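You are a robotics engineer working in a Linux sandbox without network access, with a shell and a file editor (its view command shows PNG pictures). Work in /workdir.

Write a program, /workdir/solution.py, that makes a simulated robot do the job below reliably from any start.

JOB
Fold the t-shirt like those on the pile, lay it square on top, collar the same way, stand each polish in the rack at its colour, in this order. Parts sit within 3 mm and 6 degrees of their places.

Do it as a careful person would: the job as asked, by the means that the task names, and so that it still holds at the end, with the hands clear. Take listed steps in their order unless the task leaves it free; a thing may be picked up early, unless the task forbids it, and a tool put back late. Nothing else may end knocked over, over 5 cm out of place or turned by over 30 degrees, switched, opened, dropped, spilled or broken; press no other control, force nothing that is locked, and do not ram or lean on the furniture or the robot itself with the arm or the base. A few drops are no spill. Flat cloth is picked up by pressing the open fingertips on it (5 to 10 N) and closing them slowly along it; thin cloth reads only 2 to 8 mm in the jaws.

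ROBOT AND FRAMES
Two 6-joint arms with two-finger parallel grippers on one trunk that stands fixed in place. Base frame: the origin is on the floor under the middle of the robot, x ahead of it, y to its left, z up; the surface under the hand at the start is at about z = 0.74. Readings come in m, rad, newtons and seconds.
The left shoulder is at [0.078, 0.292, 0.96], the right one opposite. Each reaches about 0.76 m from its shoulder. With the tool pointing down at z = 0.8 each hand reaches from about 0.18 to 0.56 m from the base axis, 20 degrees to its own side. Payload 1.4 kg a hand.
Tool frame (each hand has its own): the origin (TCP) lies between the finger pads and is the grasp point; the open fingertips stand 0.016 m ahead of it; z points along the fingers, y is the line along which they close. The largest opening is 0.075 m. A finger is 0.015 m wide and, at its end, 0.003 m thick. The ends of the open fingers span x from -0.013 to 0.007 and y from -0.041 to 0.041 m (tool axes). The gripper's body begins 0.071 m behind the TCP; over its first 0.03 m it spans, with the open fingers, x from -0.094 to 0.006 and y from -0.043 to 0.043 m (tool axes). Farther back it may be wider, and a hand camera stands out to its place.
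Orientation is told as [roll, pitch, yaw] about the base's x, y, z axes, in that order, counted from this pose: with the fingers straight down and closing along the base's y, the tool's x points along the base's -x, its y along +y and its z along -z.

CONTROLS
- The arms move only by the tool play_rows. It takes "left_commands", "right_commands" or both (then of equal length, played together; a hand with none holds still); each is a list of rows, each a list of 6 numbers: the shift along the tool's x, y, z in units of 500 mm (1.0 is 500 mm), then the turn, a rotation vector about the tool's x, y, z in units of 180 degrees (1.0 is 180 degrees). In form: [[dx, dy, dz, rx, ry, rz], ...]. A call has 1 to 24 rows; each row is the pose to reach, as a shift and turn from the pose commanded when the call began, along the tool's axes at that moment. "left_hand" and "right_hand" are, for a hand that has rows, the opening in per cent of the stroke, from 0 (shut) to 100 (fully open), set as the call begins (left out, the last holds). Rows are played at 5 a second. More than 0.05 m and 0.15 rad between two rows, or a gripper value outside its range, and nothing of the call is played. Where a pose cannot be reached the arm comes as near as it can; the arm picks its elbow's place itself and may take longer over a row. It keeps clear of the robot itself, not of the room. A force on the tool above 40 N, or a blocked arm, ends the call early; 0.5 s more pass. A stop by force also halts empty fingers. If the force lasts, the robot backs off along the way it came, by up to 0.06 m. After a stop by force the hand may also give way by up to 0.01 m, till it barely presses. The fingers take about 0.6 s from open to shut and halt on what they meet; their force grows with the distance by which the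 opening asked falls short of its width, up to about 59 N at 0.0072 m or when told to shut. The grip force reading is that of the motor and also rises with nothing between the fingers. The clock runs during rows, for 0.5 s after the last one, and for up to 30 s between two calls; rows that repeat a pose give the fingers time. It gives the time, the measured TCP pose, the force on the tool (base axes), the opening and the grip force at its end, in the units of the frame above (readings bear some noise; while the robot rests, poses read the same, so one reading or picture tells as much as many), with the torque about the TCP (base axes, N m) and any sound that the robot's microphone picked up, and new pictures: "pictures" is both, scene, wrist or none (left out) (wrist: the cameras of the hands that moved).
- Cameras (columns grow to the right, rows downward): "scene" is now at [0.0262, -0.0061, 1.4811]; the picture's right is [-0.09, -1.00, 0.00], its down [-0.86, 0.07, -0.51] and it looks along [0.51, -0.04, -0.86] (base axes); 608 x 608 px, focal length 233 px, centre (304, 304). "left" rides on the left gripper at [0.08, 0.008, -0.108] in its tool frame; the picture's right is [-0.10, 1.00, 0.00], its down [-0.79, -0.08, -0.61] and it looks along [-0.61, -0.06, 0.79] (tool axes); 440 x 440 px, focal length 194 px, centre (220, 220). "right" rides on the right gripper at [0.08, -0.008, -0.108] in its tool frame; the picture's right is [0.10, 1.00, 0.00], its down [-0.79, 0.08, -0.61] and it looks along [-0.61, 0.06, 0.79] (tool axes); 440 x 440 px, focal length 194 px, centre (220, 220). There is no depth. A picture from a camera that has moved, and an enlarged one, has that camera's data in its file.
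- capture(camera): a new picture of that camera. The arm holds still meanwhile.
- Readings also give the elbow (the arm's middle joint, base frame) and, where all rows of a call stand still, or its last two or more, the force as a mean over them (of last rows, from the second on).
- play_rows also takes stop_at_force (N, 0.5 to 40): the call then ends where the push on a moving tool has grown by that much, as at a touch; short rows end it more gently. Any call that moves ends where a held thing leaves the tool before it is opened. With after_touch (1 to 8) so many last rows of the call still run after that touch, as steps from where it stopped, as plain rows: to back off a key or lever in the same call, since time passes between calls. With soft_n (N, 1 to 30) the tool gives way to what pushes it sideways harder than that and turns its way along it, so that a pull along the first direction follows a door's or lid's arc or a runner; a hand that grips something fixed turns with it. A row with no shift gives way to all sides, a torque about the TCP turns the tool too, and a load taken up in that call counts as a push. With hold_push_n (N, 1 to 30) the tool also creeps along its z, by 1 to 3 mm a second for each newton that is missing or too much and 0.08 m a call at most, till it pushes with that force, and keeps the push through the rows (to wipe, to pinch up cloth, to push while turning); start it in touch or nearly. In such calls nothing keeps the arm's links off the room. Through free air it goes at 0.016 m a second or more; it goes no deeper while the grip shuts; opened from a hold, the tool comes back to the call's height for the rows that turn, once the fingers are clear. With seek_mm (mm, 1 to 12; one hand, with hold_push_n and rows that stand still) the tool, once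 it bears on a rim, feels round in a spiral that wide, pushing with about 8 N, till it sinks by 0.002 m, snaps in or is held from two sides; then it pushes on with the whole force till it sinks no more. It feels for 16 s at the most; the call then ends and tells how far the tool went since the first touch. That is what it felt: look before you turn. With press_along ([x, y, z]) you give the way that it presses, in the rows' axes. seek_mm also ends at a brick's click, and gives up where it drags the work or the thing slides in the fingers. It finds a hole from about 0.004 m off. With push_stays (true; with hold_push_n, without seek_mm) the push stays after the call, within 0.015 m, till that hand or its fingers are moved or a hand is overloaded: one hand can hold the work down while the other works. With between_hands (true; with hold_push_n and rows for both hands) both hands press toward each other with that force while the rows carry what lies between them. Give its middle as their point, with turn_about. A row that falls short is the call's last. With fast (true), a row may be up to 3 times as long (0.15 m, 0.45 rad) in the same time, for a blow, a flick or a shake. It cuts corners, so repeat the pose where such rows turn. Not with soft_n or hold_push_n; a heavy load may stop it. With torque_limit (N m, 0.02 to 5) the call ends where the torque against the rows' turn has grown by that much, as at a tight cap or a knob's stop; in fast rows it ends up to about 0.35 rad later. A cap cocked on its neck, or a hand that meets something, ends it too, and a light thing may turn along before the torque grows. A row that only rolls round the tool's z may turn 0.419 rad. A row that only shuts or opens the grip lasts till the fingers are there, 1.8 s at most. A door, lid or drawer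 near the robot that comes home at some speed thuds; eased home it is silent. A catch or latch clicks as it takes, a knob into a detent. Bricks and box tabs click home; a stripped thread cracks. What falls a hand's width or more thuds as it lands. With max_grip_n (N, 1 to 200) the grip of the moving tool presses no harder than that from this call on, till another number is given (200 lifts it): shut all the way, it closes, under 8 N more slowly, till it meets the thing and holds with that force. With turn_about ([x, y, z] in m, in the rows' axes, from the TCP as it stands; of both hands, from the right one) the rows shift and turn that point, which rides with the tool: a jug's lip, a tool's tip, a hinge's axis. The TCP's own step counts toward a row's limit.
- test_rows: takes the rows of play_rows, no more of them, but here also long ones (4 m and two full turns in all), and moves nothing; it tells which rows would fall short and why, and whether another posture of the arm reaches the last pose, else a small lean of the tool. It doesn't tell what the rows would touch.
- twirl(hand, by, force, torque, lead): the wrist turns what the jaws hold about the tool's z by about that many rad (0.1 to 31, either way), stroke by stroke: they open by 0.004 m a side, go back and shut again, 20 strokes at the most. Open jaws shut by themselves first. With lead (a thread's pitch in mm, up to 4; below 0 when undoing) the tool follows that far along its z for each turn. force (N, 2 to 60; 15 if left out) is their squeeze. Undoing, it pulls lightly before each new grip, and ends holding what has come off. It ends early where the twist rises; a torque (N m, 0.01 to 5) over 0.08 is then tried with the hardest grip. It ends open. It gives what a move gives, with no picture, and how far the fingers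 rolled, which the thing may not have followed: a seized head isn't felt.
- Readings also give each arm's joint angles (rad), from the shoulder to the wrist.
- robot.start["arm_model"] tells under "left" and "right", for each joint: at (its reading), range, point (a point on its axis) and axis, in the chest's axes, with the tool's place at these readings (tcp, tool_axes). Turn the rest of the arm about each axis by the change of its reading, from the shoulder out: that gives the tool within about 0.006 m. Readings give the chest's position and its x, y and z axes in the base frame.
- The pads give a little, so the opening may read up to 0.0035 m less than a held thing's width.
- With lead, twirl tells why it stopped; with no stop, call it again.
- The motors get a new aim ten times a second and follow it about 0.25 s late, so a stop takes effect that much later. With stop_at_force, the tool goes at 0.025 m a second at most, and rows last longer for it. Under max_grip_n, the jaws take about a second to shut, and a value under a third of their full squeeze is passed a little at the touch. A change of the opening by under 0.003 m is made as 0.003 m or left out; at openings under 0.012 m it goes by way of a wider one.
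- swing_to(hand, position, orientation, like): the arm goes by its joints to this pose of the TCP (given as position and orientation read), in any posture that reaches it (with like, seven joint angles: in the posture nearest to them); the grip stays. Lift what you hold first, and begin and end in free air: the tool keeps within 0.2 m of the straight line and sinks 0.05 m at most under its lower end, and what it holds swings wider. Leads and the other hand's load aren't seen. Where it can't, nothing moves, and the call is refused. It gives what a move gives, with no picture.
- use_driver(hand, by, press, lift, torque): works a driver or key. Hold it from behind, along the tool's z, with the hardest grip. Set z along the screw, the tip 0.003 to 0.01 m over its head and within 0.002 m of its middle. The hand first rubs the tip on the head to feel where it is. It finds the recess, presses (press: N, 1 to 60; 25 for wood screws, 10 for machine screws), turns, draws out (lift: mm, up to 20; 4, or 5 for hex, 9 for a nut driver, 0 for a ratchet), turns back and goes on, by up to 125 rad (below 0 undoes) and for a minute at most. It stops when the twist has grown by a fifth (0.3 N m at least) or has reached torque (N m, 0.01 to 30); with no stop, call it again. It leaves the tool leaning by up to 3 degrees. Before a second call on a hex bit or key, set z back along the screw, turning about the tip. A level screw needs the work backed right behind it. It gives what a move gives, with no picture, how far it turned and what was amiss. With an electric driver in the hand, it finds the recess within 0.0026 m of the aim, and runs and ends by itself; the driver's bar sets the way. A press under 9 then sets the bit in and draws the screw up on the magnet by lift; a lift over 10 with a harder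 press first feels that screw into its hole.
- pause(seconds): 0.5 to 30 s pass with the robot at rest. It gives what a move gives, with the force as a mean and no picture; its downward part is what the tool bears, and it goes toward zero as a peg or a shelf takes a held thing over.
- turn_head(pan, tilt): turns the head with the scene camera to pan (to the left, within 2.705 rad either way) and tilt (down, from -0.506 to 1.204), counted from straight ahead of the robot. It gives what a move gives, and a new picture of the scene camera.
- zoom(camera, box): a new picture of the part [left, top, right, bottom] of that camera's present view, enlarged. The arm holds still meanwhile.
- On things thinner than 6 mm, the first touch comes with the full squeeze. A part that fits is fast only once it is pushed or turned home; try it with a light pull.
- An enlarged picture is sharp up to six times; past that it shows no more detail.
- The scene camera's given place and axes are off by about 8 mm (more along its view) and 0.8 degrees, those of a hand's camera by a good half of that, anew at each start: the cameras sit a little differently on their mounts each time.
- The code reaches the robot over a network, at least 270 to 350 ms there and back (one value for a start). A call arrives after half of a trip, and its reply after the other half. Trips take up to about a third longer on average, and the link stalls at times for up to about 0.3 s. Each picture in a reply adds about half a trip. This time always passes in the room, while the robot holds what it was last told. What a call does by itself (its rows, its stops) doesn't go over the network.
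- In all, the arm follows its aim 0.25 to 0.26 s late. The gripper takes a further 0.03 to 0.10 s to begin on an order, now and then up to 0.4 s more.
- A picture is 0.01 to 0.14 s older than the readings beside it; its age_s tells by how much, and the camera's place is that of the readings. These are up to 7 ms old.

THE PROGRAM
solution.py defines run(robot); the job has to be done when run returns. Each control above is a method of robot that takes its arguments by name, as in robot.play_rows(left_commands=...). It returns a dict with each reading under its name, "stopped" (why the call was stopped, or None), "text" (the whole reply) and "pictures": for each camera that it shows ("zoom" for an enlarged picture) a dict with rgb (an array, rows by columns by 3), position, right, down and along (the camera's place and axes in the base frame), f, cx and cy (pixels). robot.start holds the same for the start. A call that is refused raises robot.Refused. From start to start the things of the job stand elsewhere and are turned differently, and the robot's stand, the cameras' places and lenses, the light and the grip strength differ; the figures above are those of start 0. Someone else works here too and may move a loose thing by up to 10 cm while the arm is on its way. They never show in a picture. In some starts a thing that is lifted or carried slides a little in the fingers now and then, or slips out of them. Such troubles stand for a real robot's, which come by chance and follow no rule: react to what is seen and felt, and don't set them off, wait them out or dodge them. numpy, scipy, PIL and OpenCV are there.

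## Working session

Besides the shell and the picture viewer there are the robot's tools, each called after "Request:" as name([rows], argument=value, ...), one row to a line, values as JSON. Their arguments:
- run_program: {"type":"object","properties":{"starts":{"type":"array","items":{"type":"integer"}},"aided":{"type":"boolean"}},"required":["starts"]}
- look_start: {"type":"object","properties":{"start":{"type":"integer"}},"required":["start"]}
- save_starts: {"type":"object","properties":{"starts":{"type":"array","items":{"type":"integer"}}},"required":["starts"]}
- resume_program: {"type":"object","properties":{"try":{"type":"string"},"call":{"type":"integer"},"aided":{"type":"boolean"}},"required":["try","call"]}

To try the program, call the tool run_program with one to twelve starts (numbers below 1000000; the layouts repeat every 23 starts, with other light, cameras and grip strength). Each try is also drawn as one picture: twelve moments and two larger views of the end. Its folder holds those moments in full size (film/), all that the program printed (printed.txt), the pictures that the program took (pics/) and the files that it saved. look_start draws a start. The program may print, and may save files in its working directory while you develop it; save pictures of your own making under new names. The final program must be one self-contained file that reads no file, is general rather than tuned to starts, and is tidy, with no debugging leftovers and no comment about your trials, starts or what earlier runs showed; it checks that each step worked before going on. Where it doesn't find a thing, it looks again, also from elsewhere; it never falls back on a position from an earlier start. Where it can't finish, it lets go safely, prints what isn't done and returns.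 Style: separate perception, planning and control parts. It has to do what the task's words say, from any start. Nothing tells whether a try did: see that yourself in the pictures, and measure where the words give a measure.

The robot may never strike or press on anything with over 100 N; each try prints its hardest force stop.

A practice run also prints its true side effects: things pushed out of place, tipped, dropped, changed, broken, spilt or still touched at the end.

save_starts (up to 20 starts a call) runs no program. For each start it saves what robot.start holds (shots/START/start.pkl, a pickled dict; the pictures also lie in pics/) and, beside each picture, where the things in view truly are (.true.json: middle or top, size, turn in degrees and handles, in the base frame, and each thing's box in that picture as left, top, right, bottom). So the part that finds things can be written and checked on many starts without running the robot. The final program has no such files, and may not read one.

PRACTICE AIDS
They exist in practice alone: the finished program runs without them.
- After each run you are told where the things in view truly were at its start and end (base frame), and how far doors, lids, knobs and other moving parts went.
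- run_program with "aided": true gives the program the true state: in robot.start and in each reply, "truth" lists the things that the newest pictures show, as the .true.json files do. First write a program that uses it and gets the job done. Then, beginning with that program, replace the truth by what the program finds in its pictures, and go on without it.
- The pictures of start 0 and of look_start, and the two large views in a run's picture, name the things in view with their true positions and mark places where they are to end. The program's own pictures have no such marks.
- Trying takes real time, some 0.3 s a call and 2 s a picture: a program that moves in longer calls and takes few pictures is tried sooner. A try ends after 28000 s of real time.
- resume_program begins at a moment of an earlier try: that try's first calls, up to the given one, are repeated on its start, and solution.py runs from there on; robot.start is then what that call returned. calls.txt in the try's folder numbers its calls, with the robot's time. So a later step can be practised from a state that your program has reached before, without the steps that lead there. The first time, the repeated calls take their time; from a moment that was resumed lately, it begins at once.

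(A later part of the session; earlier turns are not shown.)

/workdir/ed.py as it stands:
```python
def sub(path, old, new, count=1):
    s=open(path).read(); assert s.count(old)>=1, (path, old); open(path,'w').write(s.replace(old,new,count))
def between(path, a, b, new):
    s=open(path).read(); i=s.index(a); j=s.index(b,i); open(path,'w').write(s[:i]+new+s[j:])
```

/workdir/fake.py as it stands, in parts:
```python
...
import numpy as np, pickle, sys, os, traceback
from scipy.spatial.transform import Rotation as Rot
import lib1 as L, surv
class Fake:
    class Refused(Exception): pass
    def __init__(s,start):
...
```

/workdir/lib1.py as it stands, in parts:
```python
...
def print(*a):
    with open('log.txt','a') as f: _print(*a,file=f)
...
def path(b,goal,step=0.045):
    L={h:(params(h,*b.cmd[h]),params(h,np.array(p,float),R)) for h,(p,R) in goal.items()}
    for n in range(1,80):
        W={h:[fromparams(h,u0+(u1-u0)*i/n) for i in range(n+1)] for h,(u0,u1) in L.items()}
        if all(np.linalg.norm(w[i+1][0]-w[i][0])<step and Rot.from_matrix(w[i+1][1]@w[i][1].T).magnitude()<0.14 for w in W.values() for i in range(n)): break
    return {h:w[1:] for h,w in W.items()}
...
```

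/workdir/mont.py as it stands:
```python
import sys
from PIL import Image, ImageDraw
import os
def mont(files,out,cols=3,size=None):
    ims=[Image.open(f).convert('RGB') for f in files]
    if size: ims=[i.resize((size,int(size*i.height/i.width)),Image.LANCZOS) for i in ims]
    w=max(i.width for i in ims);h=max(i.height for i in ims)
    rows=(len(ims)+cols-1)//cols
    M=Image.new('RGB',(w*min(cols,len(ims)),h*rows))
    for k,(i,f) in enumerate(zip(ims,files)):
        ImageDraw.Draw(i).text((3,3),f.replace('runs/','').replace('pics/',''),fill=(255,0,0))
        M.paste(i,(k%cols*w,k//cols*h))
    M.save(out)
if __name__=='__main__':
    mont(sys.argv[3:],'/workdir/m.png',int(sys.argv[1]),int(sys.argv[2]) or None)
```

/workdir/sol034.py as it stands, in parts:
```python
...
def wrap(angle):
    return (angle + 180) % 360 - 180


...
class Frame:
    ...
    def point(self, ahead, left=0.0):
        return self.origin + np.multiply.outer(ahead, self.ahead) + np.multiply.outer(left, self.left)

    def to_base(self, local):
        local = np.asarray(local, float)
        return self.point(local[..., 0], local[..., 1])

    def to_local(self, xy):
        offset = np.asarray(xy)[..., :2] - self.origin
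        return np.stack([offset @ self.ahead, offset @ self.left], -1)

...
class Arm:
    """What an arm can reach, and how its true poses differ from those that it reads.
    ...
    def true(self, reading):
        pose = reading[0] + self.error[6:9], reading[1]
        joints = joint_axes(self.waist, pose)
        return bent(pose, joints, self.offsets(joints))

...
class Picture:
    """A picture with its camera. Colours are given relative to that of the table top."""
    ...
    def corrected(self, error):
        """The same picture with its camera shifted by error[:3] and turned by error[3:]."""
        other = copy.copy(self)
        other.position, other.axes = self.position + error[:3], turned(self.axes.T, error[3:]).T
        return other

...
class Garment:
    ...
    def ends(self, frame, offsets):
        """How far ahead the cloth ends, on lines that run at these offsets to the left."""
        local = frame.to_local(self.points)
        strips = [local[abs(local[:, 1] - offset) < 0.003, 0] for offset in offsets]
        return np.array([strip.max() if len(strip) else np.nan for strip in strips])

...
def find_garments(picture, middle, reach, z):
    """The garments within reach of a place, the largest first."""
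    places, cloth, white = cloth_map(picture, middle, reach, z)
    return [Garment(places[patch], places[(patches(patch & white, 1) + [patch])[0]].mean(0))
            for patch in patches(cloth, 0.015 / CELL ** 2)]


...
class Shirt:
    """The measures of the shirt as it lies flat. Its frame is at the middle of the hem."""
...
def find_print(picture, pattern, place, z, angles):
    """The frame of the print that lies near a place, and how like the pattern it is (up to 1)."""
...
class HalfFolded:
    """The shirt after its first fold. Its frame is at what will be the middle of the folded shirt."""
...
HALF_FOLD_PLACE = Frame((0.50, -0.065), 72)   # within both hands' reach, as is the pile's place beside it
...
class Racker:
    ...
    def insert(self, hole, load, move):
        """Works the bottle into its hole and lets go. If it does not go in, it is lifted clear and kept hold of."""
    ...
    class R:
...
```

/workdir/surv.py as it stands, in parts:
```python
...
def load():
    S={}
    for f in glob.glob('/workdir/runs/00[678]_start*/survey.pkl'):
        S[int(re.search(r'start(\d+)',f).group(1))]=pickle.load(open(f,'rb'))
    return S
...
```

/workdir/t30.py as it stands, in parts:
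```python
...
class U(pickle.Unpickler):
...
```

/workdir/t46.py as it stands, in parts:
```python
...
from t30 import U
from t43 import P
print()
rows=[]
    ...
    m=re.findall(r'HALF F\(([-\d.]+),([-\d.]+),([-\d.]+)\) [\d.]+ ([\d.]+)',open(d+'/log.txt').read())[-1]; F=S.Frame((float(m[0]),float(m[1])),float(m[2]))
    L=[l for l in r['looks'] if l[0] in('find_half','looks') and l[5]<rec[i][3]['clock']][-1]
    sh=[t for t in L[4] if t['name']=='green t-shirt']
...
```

```bash
cd /workdir; python3 - <<'E'
from ed import *
sub('t46.py','from t43 import P\nprint()','''from scipy.spatial.transform import Rotation as R
def P(rec,k,h):
    tag,aim,err,rep=rec[k]; A=S.Arm(h,err[h]); ax=R.from_euler('xyz',rep[h+'_orientation']).as_matrix()@S.TOOL_DOWN
    return A.true((np.array(rep[h+'_position'])+S.TIP*ax[:,2],ax))''')
sub('t46.py',"L=[l for l in r['looks'] if l[0] in('find_half','looks') and l[5]<rec[i][3]['clock']][-1]","hv=[k for k,l in enumerate(r['looks']) if l[0]=='hover'][-1]; L=r['looks'][hv-1]")
E
python3 t46.py | tail -25
```

```text
034/18  layers 1.7 hem [ -96 -210] [  31 -209] neck [101 -12] len 0.241 tips [ 82. 115.] z -0.2
031/14  layers 2.1 hem [ -97 -219] [  34 -208] neck [ 98 -10] len 0.238 tips [ 82. 113.] z 2.5
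034/5   layers 2.2 hem [-117 -175] [  48 -210] neck [115  -6] len 0.250 tips [ 82. 116.] z 0.1
031/10  layers 3.0 hem [-113 -175] [  59 -207] neck [121  -3] len 0.255 tips [ 83. 113.] z 0.8
034/13  layers 3.0 hem [ -90 -216] [  44 -208] neck [112  -8] len 0.249 tips [ 83. 113.] z 2.9
034/19  layers 3.3 hem [ -89 -210] [  86 -167] neck [118 -10] len 0.257 tips [ 83. 115.] z 1.7
031/21  layers 3.3 hem [-123 -173] [  34 -212] neck [113  -5] len 0.251 tips [ 81. 112.] z 5.8
031/0   layers 3.4 hem [ -81 -217] [  51 -206] neck [116  -5] len 0.255 tips [ 83. 113.] z 3.4
034/2   layers 3.4 hem [-119 -171] [  48 -205] neck [120  -4] len 0.256 tips [ 83. 115.] z 1.4
031/17  layers 3.5 hem [-122 -177] [  52 -205] neck [109  -1] len 0.246 tips [ 81. 113.] z 4.4
031/4   layers 3.6 hem [ -79 -215] [  51 -207] neck [116  -3] len 0.251 tips [ 85. 116.] z -1.4
031/9   layers 3.6 hem [ -70 -224] [ 119 -163] neck [111  -2] len 0.248 tips [ 84. 112.] z 3.1
034/3   layers 3.6 hem [-114 -183] [  66 -202] neck [119   6] len 0.255 tips [ 82. 111.] z 4.6
034/16  layers 3.6 hem [ -80 -215] [  40 -226] neck [113  -7] len 0.251 tips [ 83. 114.] z 3.3
031/5   layers 3.7 hem [ -78 -213] [  55 -206] neck [115  -3] len 0.253 tips [ 83. 115.] z 0.5
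031/1   layers 3.8 hem [-121 -173] [  41 -207] neck [109  -5] len 0.246 tips [ 82. 113.] z 3.4
034/15  layers 4.1 hem [-102 -176] [  62 -202] neck [114  -1] len 0.250 tips [ 82. 114.] z 1.9
031/8   layers 4.1 hem [ -80 -217] [  50 -206] neck [114  -2] len 0.251 tips [ 84. 115.] z 2.2
034/22  layers 4.2 hem [ -85 -217] [  44 -207] neck [112  -5] len 0.248 tips [ 80. 111.] z 5.5
034/20  layers 4.4 hem [ -82 -217] [  56 -191] neck [107  -4] len 0.244 tips [ 82. 112.] z 3.6
031/11  layers 4.5 hem [ -77 -218] [  51 -200] neck [111 -12] len 0.251 tips [ 81. 113.] z 3.2
031/7   layers 4.5 hem [ -81 -220] [  99 -168] neck [112  -7] len 0.249 tips [ 81. 111.] z 4.4
034/12  layers 4.5 hem [-113 -178] [  56 -210] neck [121   5] len 0.256 tips [ 83. 112.] z 5.4
034/6   layers 4.7 hem [ -90 -211] [  77 -184] neck [111  -6] len 0.249 tips [ 82. 111.] z 7.0
```

```bash
cd /workdir; cat src/b_perception.py
```

```text
# ======================================================================================
# Perception
# ======================================================================================
PLATE = np.array([[-0.0823, -0.431], [0.159, -0.431], [0.159, 0.4332], [-0.0823, 0.4332]])  # the robot's own
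PLATE_TOP = 0.8647
CLOTH_TOP = TABLE + 0.003
PILE_LENGTH, PILE_WIDTH, PILE_TOP = 0.244, 0.215, TABLE + 0.042
PILE_PRINT = (-0.046, 0.004)      # where the print lies on a folded shirt
LAID_TOP, LAID_PRINT = PILE_TOP + 0.022, (-0.03, 0.0)  # the same for the new shirt on the pile
CELL = 0.0015
PRINT_GRID = 0.002 * np.stack(np.mgrid[-28:29, -28:29], -1)


class Picture:
    """A picture with its camera. Colours are given relative to that of the table top."""

    def __init__(self, data, table_colour=1.0):
        self.rgb = data["rgb"].astype(np.float32) / np.float32(table_colour)
        self.position = np.array(data["position"], float)
        self.axes = np.array([data["right"], data["down"], data["along"]], float)
        self.focal, self.centre = data["f"], np.array([data["cx"], data["cy"]]) - 0.5

    def corrected(self, error):
        """The same picture with its camera shifted by error[:3] and turned by error[3:]."""
        other = copy.copy(self)
        other.position, other.axes = self.position + error[:3], turned(self.axes.T, error[3:]).T
        return other

    def pixels(self, points):
        seen = (np.asarray(points) - self.position) @ self.axes.T
        return self.centre + self.focal * seen[..., :2] / np.maximum(seen[..., 2:], 1e-4)

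    def rays(self, pixels):
        return at_height((pixels - self.centre) / self.focal, 1.0) @ self.axes

    def on_level(self, pixels, z):
        rays = self.rays(pixels)
        return (self.position + rays * (z - self.position[2]) / rays[..., 2:])[..., :2]

    def colours(self, points):
        """The colours seen at points in space; not a number outside the picture."""
        pixels = self.pixels(points).astype(np.float32)
        flat = pixels.reshape(-1, pixels.shape[-2], 2)
        colours = cv2.remap(self.rgb, flat, None, cv2.INTER_LINEAR, borderValue=(np.nan,) * 3)
        return colours.reshape(*pixels.shape[:-1], 3)


def table_colour(data):
    """The colour that the table top has in a camera's picture."""
    colours = Picture(data).colours(at_height(grid(Frame((0.53, -0.1), 0), 0.28, 0.55, 0.01), TABLE)).reshape(-1, 3)
    return np.median(colours[(colours[:, 0] > 0.95 * colours[:, 1]) & (colours[:, 0] > 90)], 0)


def greenness(colours):
    return np.nan_to_num((colours[..., 1] - colours[..., 0]) / (colours[..., 1] + colours[..., 0] + 0.1))


def grid(frame, ahead, left, step):
    return frame.to_base(np.stack(np.mgrid[-ahead:ahead:step, -left:left:step], -1))


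def robust_fit(residuals, start, scales=(10, 3, 1)):
    for scale in scales:
        start = optimize.least_squares(residuals, start, loss="cauchy", f_scale=scale, x_scale=0.01, max_nfev=25).x
    return start


def outline_points(corners, spacing, margin):
    """Points along an anticlockwise polygon, with the outward normal at each."""
    points, normals = [], []
    for first, second in zip(corners, np.roll(corners, -1, 0)):
        side = Frame(first, bearing(second - first))
        places = side.point(np.arange(margin, length(second - first) - margin, spacing))
        points.append(places)
        normals.append(np.tile(-side.left, (len(places), 1)))
    return np.concatenate(points), np.concatenate(normals)


def find_edges(picture, points, normals, z, measure, reach, least):
    """Searches along each normal for the steepest rise of measure; gives pixels and which were found."""
    offsets = np.arange(-reach, reach, 0.0005)
    lines = at_height(points[:, None] + offsets[:, None] * normals[:, None], z)
    slopes = np.nan_to_num(ndimage.gaussian_filter1d(measure(picture.colours(lines)), 3, axis=1, order=1))
    best, rows = slopes.argmax(1), np.arange(len(points))
    found = (best > 6) & (best < len(offsets) - 7) & (slopes[rows, best] > least)
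    return picture.pixels(lines[rows, best])[found], found


def head_camera_error(picture):
    """How far the head camera is from where it is said to be, judged by the robot's own plate."""
    points, normals = outline_points(PLATE, 0.006, 0.012)
    pixels, found = find_edges(picture, points, normals, PLATE_TOP, lambda c: c.mean(-1), 0.04, 0.007)
    if found.sum() < 60:
        return np.zeros(6)

    def residuals(error):
        off = picture.corrected(error).on_level(pixels, PLATE_TOP) - points[found]
        return np.r_[(off * normals[found]).sum(1) / 0.001, error[:3] / 0.008, error[3:] / 0.012]

    return robust_fit(residuals, np.zeros(6))


class Garment:
    """A patch of green cloth seen from above: its points and the middle of its print."""

    def __init__(self, points, emblem):
        self.points, self.emblem = points, emblem

    def ends(self, frame, offsets):
        """How far ahead the cloth ends, on lines that run at these offsets to the left."""
        local = frame.to_local(self.points)
        strips = [local[abs(local[:, 1] - offset) < 0.003, 0] for offset in offsets]
        return np.array([strip.max() if len(strip) else np.nan for strip in strips])

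    def edge(self, frame, offsets):
        """The straight edge ahead of a frame: how far off it is, and by how much it is turned."""
        ends = self.ends(frame, offsets)
        offsets, ends = offsets[np.isfinite(ends)], ends[np.isfinite(ends)]
        if len(ends) < 4:
            raise Trouble("an edge of the shirt is hidden")
        slope, distance = stats.siegelslopes(ends, offsets)
        return distance, -np.degrees(np.arctan(slope))


def patches(mask, least):
    """The connected parts of a mask that have at least so many cells, the largest first."""
    labels, _ = ndimage.label(mask)
    sizes = np.bincount(labels.ravel())
    return [labels == index for index in sizes.argsort()[::-1] if index and sizes[index] >= least]


def cloth_map(picture, middle, reach, z):
    """Places on a level, and which of them show cloth and which its white print."""
    places = grid(Frame(middle, 0), *reach, CELL)
    colours = picture.colours(at_height(places, z))
    cloth = ndimage.binary_fill_holes(ndimage.binary_opening(greenness(colours) > 0.22, iterations=2))
    return places, cloth, ndimage.binary_opening(cloth & (colours[..., 0] > 0.6), iterations=2)


def find_garments(picture, middle, reach, z):
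    """The garments within reach of a place, the largest first."""
    places, cloth, white = cloth_map(picture, middle, reach, z)
    return [Garment(places[patch], places[(patches(patch & white, 1) + [patch])[0]].mean(0))
            for patch in patches(cloth, 0.015 / CELL ** 2)]


def find_emblems(picture, middle, reach, z):
    """The middles of the prints within reach of a place, the nearest first."""
    places, _, white = cloth_map(picture, middle, (reach, reach), z)
    return sorted((places[patch].mean(0) for patch in patches(white, 0.0015 / CELL ** 2)),
                  key=lambda place: length(place - middle))


class Shirt:
    """The measures of the shirt as it lies flat. Its frame is at the middle of the hem."""

    def __init__(self, picture, garment):
        frame = Frame(garment.emblem, bearing(garment.emblem - garment.points.mean(0)))
        for _ in range(2):
            hem, hem_turn = garment.edge(frame.moved(turn=180), np.arange(-0.12, 0.121, 0.01))
            body = np.arange(0.03, 0.22, 0.01) - hem
            left, left_turn = garment.edge(frame.moved(body.mean(), turn=90), body.mean() - body)
            right, right_turn = garment.edge(frame.moved(body.mean(), turn=-90), body - body.mean())
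            frame = frame.moved(body.mean(), (left - right) / 2, (hem_turn + left_turn + right_turn) / 3)
        self.frame = frame.moved(-garment.edge(frame.moved(turn=180), np.arange(-0.12, 0.121, 0.01))[0])
        self.points = at_height(garment.points[::11], CLOTH_TOP)
        local = self.frame.to_local(garment.points)
        self.width, self.length = left + right, local[:, 0].max()
        self.emblem = self.frame.to_local(garment.emblem)
        self.pattern = print_pattern(picture, Frame(garment.emblem, self.frame.angle), CLOTH_TOP)


def print_pattern(picture, frame, z):
    """The red channel round a print, smoothed and scaled so that a product of two is their likeness."""
    red = np.nan_to_num(picture.colours(at_height(frame.to_base(PRINT_GRID), z))[..., 0])
    red = cv2.GaussianBlur(red, (0, 0), 1.2)[length(PRINT_GRID) < 0.052]
    red = red - red.mean()
    return red / (length(red) + 1e-9)


def find_print(picture, pattern, place, z, angles):
    """The frame of the print that lies near a place, and how like the pattern it is (up to 1)."""
    def unlikeness(x):
        return -print_pattern(picture, Frame(place + x[:2] / 1000, x[2]), z) @ pattern

    start = min((np.array([0, 0, angle]) for angle in angles), key=unlikeness)
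    fit = optimize.minimize(unlikeness, start, method="Nelder-Mead",
                            options=dict(initial_simplex=start + 4 * np.eye(4, 3), xatol=0.1, fatol=1e-4))
    return Frame(place + fit.x[:2] / 1000, fit.x[2]), -fit.fun


class PileMark:
    """The print on top of the pile, by which the pile is found again."""

    def __init__(self, pattern, z, offset):
        self.pattern, self.z, self.offset = pattern, z, np.asarray(offset)

    def find(self, picture, expected, reach, turn):
        """The pile's frame, if it is within reach and turn of the one expected."""
        angles = expected.angle + np.arange(-turn, turn + 1, 6)
        found = [find_print(picture, self.pattern, place, self.z, angles)
                 for place in find_emblems(picture, expected.to_base(self.offset), reach + 0.07, self.z)]
        mark, likeness = max(found, key=lambda pair: pair[1], default=(None, 0.0))
        self.likeness = likeness  #DBG
        return mark.moved(*-self.offset) if likeness > 0.7 else None


class HalfFolded:
    """The shirt after its first fold. Its frame is at what will be the middle of the folded shirt."""
    TOP = TABLE + 0.008

    def __init__(self, picture, garment, shirt):
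        emblem, self.likeness = find_print(picture, shirt.pattern, garment.emblem, self.TOP, np.arange(0, 360, 6))
        distance, turn = garment.edge(emblem.moved(turn=180), np.arange(-0.13, 0.131, 0.01))
        fold = emblem.moved(-distance, 0, turn)
        fold = fold.moved(0, fold.to_local(emblem.origin)[1] - shirt.emblem[1])
        self.frame, self.points = fold.moved(PILE_LENGTH / 2), at_height(garment.points[::11], CLOTH_TOP)
        self.length = np.nanmax(garment.ends(fold, np.arange(-0.1, 0.101, 0.01)))


def lies_neatly(picture, pile, shirt):
    """Whether the shirt's print shows on the pile, smooth, square and in its place, and no cloth hangs far over."""
    laid = PileMark(shirt.pattern, LAID_TOP, LAID_PRINT).find(picture, pile, 0.05, 30)
    cloth = find_garments(picture, pile.origin, (0.25, 0.25), LAID_TOP - 0.008)
    if not (laid and cloth):
        return False
    overhang = abs(pile.to_local(cloth[0].points)).max(0) - (PILE_LENGTH / 2, PILE_WIDTH / 2)
    log('NEAT', (1000 * pile.to_local(laid.origin)).round(), round(laid.angle - pile.angle, 1), (1000 * overhang).round())  #DBG
    return laid.near(pile, 0.025, 8) and overhang.max() < 0.025


def pile_points(pile):
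    return at_height(grid(pile, PILE_LENGTH / 2 - 0.02, PILE_WIDTH / 2 - 0.02, 0.005).reshape(-1, 2), PILE_TOP)


def has_moved(picture, points):
    """Whether the bare table shows at many of the points at which there was cloth."""
    red, green, blue = np.nan_to_num(picture.colours(points)).T
    log('BARE', np.mean((red > 0.5) & (abs(red - green) < 0.1 * red) & (abs(red - blue) < 0.15 * red)))  #DBG
    return np.mean((red > 0.5) & (abs(red - green) < 0.1 * red) & (abs(red - blue) < 0.15 * red)) > 0.025


class Target:
    """The flat shirt as a calibration target: the distance from each place to an edge of its green."""
    STEP = 0.001

    def __init__(self, picture, shirt):
        places = grid(Frame(shirt.frame.point(shirt.length / 2), 0), 0.36, 0.36, self.STEP)
        green = greenness(picture.colours(at_height(places, CLOTH_TOP))) > 0.22
        green = patches(green, 1)[0]
        inside, outside = ndimage.distance_transform_edt(green), ndimage.distance_transform_edt(~green)
        self.corner = places[0, 0]
        self.distances = ndimage.gaussian_filter(np.where(green, 0.5 - inside, outside - 0.5), 1) * self.STEP

    def distance(self, xy):
        return ndimage.map_coordinates(self.distances, ((xy - self.corner) / self.STEP).T, order=1, mode="nearest")


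def green_edge(picture):
    """Pixels where green cloth borders on something light, to a fraction of a pixel."""
    green = cv2.GaussianBlur(greenness(picture.rgb), (0, 0), 0.8) - 0.22
    dark = cv2.dilate((picture.rgb[..., 1] < 0.33).astype(np.uint8), np.ones((7, 7), np.uint8))
    light = cv2.dilate((picture.rgb[..., 0] > 0.6).astype(np.uint8), np.ones((7, 7), np.uint8))
    pixels = []
    for down, right in ((1, 0), (0, 1)):
        here, there = green[:-1, :-1], green[down:green.shape[0] - 1 + down, right:green.shape[1] - 1 + right]
        rows, columns = np.nonzero((here * there < 0) & (light > dark)[:-1, :-1])
        share = here[rows, columns] / (here[rows, columns] - there[rows, columns])
        pixels.append(np.c_[columns + right * share, rows + down * share])
    return np.concatenate(pixels)


def calibrated(hand, views, target):
    """The arm's errors, from pairs of its reading and its camera's picture of the target."""
    edges = []
    for _, picture in views:
        pixels = green_edge(picture)
        pixels = pixels[picture.rays(pixels)[:, 2] < -0.3]
        edges.append(pixels[::max(1, len(pixels) // 250)])
    usual = Arm.USUAL_DROOP * np.eye(16)[9]

    def misses(error):
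        arm, found = Arm(hand, error), []
        for (reading, picture), pixels in zip(views, edges):
            picture = picture.corrected(arm.camera_error(reading, picture.position))
            places = picture.on_level(pixels, CLOTH_TOP)
            found.append(target.distance(places) / (0.001 + 0.008 * length(places - picture.position[:2])))
        return np.concatenate(found)

    def residuals(error, scale):
        off = misses(error)
        return np.r_[0.25 * off / np.sqrt(1 + (off / scale) ** 2), (error - usual) / Arm.ERROR_SPREAD]

    error = usual
    for scale in (20, 8, 3, 1.2):
        error = optimize.least_squares(residuals, error, args=(scale,), x_scale=Arm.ERROR_SPREAD, max_nfev=8).x
    return Arm(hand, error), np.mean(abs(misses(error)) < 1.5)
```

```bash
cd /workdir; cat > t47.py <<'E'
import sys,glob,numpy as np,os,re
os.chdir('/tmp'); sys.path.insert(0,'/workdir'); import solution as S
from t30 import U
from scipy.spatial.transform import Rotation as R
def P(rec,k,h):
    tag,aim,err,rep=rec[k]; A=S.Arm(h,err[h]); ax=R.from_euler('xyz',rep[h+'_orientation']).as_matrix()@S.TOOL_DOWN
    return A.true((np.array(rep[h+'_position'])+S.TIP*ax[:,2],ax))
def pic(l): return S.Picture(l[1],l[2]).corrected(l[3])
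rows=[]
for d in sorted(glob.glob('/workdir/runs/03[145]_start*')):
    if d.endswith(('035_start3','035_start17')): continue
    r=U(open(d+'/record.pkl','rb')).load(); rec=r['record']; h='left'; LK=r['looks']
    tag='trial' if '035' in d else 'pinch'
    idx=[i for i,x in enumerate(rec) if x[0].startswith(tag) and len(x[1])==2 and x[3]['left_finger_gap']>0.06 and x[3]['right_finger_gap']>0.06]
    i=idx[1 if tag=='trial' else 0]; p,ax=P(rec,i,h); js=[k for k in range(i+1,len(rec)) if h in rec[k][1] and rec[k][0].startswith(tag)][:3]; rp=rec[js[-1]][3]
    lay=(rp[h+'_finger_gap']-0.00003*(58-rp[h+'_finger_force']))/0.0016
    hv=[k for k,l in enumerate(LK) if l[0]=='hover']
    a=pic(LK[hv[0]-1]); g=S.find_garments(a,(0.5,-0.14),(0.36,0.4),S.CLOTH_TOP)[0]; sh=S.Shirt(a,g)
    b=pic(LK[hv[1]-1]); g2=S.find_garments(b,S.HALF_FOLD_PLACE.origin,(0.36,0.3),0.748)[0]; hf=S.HalfFolded(b,g2,sh)
    em,_=S.find_print(b,sh.pattern,g2.emblem,0.748,np.arange(0,360,6))
    outer=hf.frame.to_local(p-0.0375*ax[:,1]); flat=sh.frame.to_local(sh.frame.point(*sh.emblem))+em.to_local(hf.frame.to_base(outer))
    edge=g.ends(sh.frame,[flat[1]])[0]
    rows.append((lay,f"{d[14:17]}/{d[23:]:3s} layers {lay:.1f} print {np.round(1000*hf.frame.to_local(em.origin))} turn {S.wrap(em.angle-hf.frame.angle):.1f} outer {np.round(1000*outer)} flat {np.round(1000*flat)} margin {1000*(edge-flat[0]):.0f} seen {1000*(g2.ends(hf.frame,[outer[1]])[0]-outer[0]):.0f} lvl {np.degrees(np.arcsin(ax[2,1])):.1f} z {1000*(p[2]-0.74):.1f}"))
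print(sh.emblem, np.round(1000*g.ends(sh.frame,np.arange(0,0.2,0.02))))
for _,l in sorted(rows): print(l)
E
python3 t47.py | tail -36
```

```text
[ 0.3311 -0.0004] [482. 483. 489. 498. 483. 476. 466. 459. 452. 441.]
034/18  layers 1.7 print [-44.  -0.] turn -3.5 outer [ 82. 153.] flat [448. 160.] margin 4 seen -4 lvl -0.8 z -0.2
031/14  layers 2.1 print [-44.   0.] turn -2.7 outer [ 82. 151.] flat [450. 157.] margin 1 seen -5 lvl -0.4 z 2.5
034/5   layers 2.2 print [-34.  -1.] turn -1.9 outer [ 82. 153.] flat [445. 157.] margin 9 seen -1 lvl -1.2 z 0.1
035/5   layers 2.3 print [-33.  -1.] turn -1.4 outer [ 80. 150.] flat [441. 153.] margin 13 seen -1 lvl 1.8 z -1.8
031/10  layers 3.0 print [-32.  -0.] turn -1.0 outer [ 83. 151.] flat [444. 153.] margin 10 seen 5 lvl -0.6 z 0.8
034/13  layers 3.0 print [-38.   0.] turn -2.7 outer [ 83. 151.] flat [445. 156.] margin -30 seen 3 lvl -0.8 z 2.9
035/9   layers 3.2 print [-36.  -0.] turn -1.4 outer [ 80. 147.] flat [444. 150.] margin 12 seen 22 lvl 2.0 z 5.5
034/19  layers 3.3 print [-33.  -1.] turn -2.9 outer [ 83. 152.] flat [441. 158.] margin 12 seen 14 lvl -0.9 z 1.7
031/21  layers 3.3 print [-39.  -0.] turn -1.0 outer [ 81. 150.] flat [451. 152.] margin 6 seen 31 lvl -0.5 z 5.8
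035/4   layers 3.4 print [-42.  -0.] turn 1.7 outer [ 83. 152.] flat [461. 149.] margin -5 seen -1 lvl 2.8 z -3.3
031/0   layers 3.4 print [-35.  -0.] turn -0.2 outer [ 83. 151.] flat [450. 151.] margin 8 seen 12 lvl -0.8 z 3.4
035/13  layers 3.4 print [-35.   0.] turn -3.6 outer [ 81. 146.] flat [438. 153.] margin 18 seen 13 lvl 2.2 z 3.4
034/2   layers 3.4 print [-32.  -1.] turn -1.2 outer [ 83. 152.] flat [445. 154.] margin 10 seen 16 lvl -0.9 z 1.4
031/17  layers 3.5 print [-41.  -1.] turn -0.2 outer [ 81. 150.] flat [455. 151.] margin 1 seen 20 lvl -0.4 z 4.4
035/18  layers 3.6 print [-46.  -1.] turn -1.5 outer [ 81. 150.] flat [455. 153.] margin -1 seen 6 lvl 1.7 z 0.0
031/4   layers 3.6 print [-36.   0.] turn -1.5 outer [ 85. 154.] flat [449. 157.] margin 4 seen 12 lvl -1.3 z -1.4
031/9   layers 3.6 print [-42.  -0.] turn -1.0 outer [ 84. 150.] flat [454. 152.] margin 0 seen 13 lvl -0.9 z 3.1
034/3   layers 3.6 print [-33.  -0.] turn 2.8 outer [ 82. 149.] flat [454. 143.] margin 4 seen 1 lvl -0.2 z 4.6
034/16  layers 3.6 print [-37.  -0.] turn -1.9 outer [ 83. 152.] flat [447. 156.] margin 7 seen 21 lvl -0.6 z 3.3
031/5   layers 3.7 print [-34.  -1.] turn -0.5 outer [ 83. 152.] flat [448. 154.] margin 7 seen 16 lvl -1.1 z 0.5
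031/1   layers 3.8 print [-42.  -1.] turn -2.0 outer [ 82. 150.] flat [453. 155.] margin 1 seen 18 lvl -0.6 z 3.4
035/2   layers 4.0 print [-33.  -0.] turn 0.8 outer [ 81. 146.] flat [448. 144.] margin 10 seen 15 lvl 4.2 z 3.7
034/15  layers 4.1 print [-37.  -0.] turn 0.5 outer [ 82. 151.] flat [453. 150.] margin 4 seen 20 lvl -0.8 z 1.9
031/8   layers 4.1 print [-37.  -0.] turn 1.3 outer [ 84. 152.] flat [455. 149.] margin -1 seen 16 lvl -0.8 z 2.2
034/22  layers 4.2 print [-41.  -0.] turn -0.8 outer [ 80. 149.] flat [451. 150.] margin 6 seen 16 lvl -0.1 z 5.5
035/0   layers 4.3 print [-30.  -1.] turn -2.0 outer [ 80. 145.] flat [440. 149.] margin 18 seen 10 lvl 2.4 z 4.4
034/20  layers 4.4 print [-44.  -0.] turn 1.4 outer [ 82. 149.] flat [461. 146.] margin -1 seen 26 lvl -0.4 z 3.6
035/21  layers 4.4 print [-41.  -0.] turn -0.3 outer [ 79. 145.] flat [453. 146.] margin 8 seen 25 lvl 4.3 z 6.0
031/11  layers 4.5 print [-40.  -1.] turn -2.9 outer [ 81. 150.] flat [446. 156.] margin 7 seen 28 lvl -0.4 z 3.2
035/10  layers 4.5 print [-28.   1.] turn -3.2 outer [ 80. 146.] flat [433. 151.] margin 25 seen 19 lvl 4.4 z 3.9
031/7   layers 4.5 print [-39.  -0.] turn -2.0 outer [ 80. 148.] flat [445. 152.] margin 9 seen 24 lvl -0.2 z 4.4
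034/12  layers 4.5 print [-29.  -1.] turn 2.1 outer [ 83. 149.] flat [452. 145.] margin 8 seen 24 lvl -0.4 z 5.4
035/14  layers 4.6 print [-38.  -0.] turn 1.0 outer [ 80. 147.] flat [454. 144.] margin 5 seen 8 lvl 4.1 z 5.6
034/6   layers 4.7 print [-40.  -1.] turn 1.7 outer [ 81. 148.] flat [458. 145.] margin 1 seen 25 lvl -0.1 z 7.0
```

```bash
cd /workdir; grep -n "LAYERS\|HANGS\|NEAT" runs/031_start14/log.txt runs/034_start5/log.txt runs/034_start18/log.txt | cut -c1-150; python3 mont.py 4 400 runs/031_start14/c_laid.png runs/034_start5/c_laid.png runs/034_start18/c_laid.png runs/031_start10/c_laid.png runs/034_start13/c_laid.png runs/034_start3/c_laid.png runs/034_start6/c_laid.png runs/034_start12/c_laid.png runs/034_start2/c_laid.png runs/034_start19/c_laid.png runs/034_start20/c_laid.png runs/034_start22/c_laid.png
```

```text
runs/031_start14/log.txt:109:LAYERS {'left': 1.7, 'right': 2.15}
runs/031_start14/log.txt:116:HANGS True {'left': 1.69, 'right': 2.15}
runs/031_start14/log.txt:231:LAYERS {'left': 2.14, 'right': 3.87}
runs/031_start14/log.txt:240:LAYERS {'left': 3.84, 'right': 3.87}
runs/031_start14/log.txt:247:HANGS True {'left': 3.82, 'right': 3.83}
runs/034_start5/log.txt:118:LAYERS {'left': 3.27, 'right': 2.16}
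runs/034_start5/log.txt:125:HANGS True {'left': 1.55, 'right': 1.97}
runs/034_start5/log.txt:237:LAYERS {'left': 2.16, 'right': 3.5}
runs/034_start5/log.txt:246:LAYERS {'left': 4.02, 'right': 3.51}
runs/034_start5/log.txt:251:HANGS True {'left': 3.82, 'right': 3.48}
runs/034_start5/log.txt:267:NEAT [16. 21.] 8.3 [-3. 25.]
runs/034_start18/log.txt:119:LAYERS {'left': 1.65, 'right': 1.87}
runs/034_start18/log.txt:126:HANGS True {'left': 1.64, 'right': 1.89}
runs/034_start18/log.txt:235:LAYERS {'left': 1.75, 'right': 3.78}
runs/034_start18/log.txt:244:LAYERS {'left': 3.99, 'right': 3.78}
runs/034_start18/log.txt:249:HANGS True {'left': 3.82, 'right': 3.76}
runs/034_start18/log.txt:265:NEAT [-2. 12.] 1.2 [-2. 20.]
```

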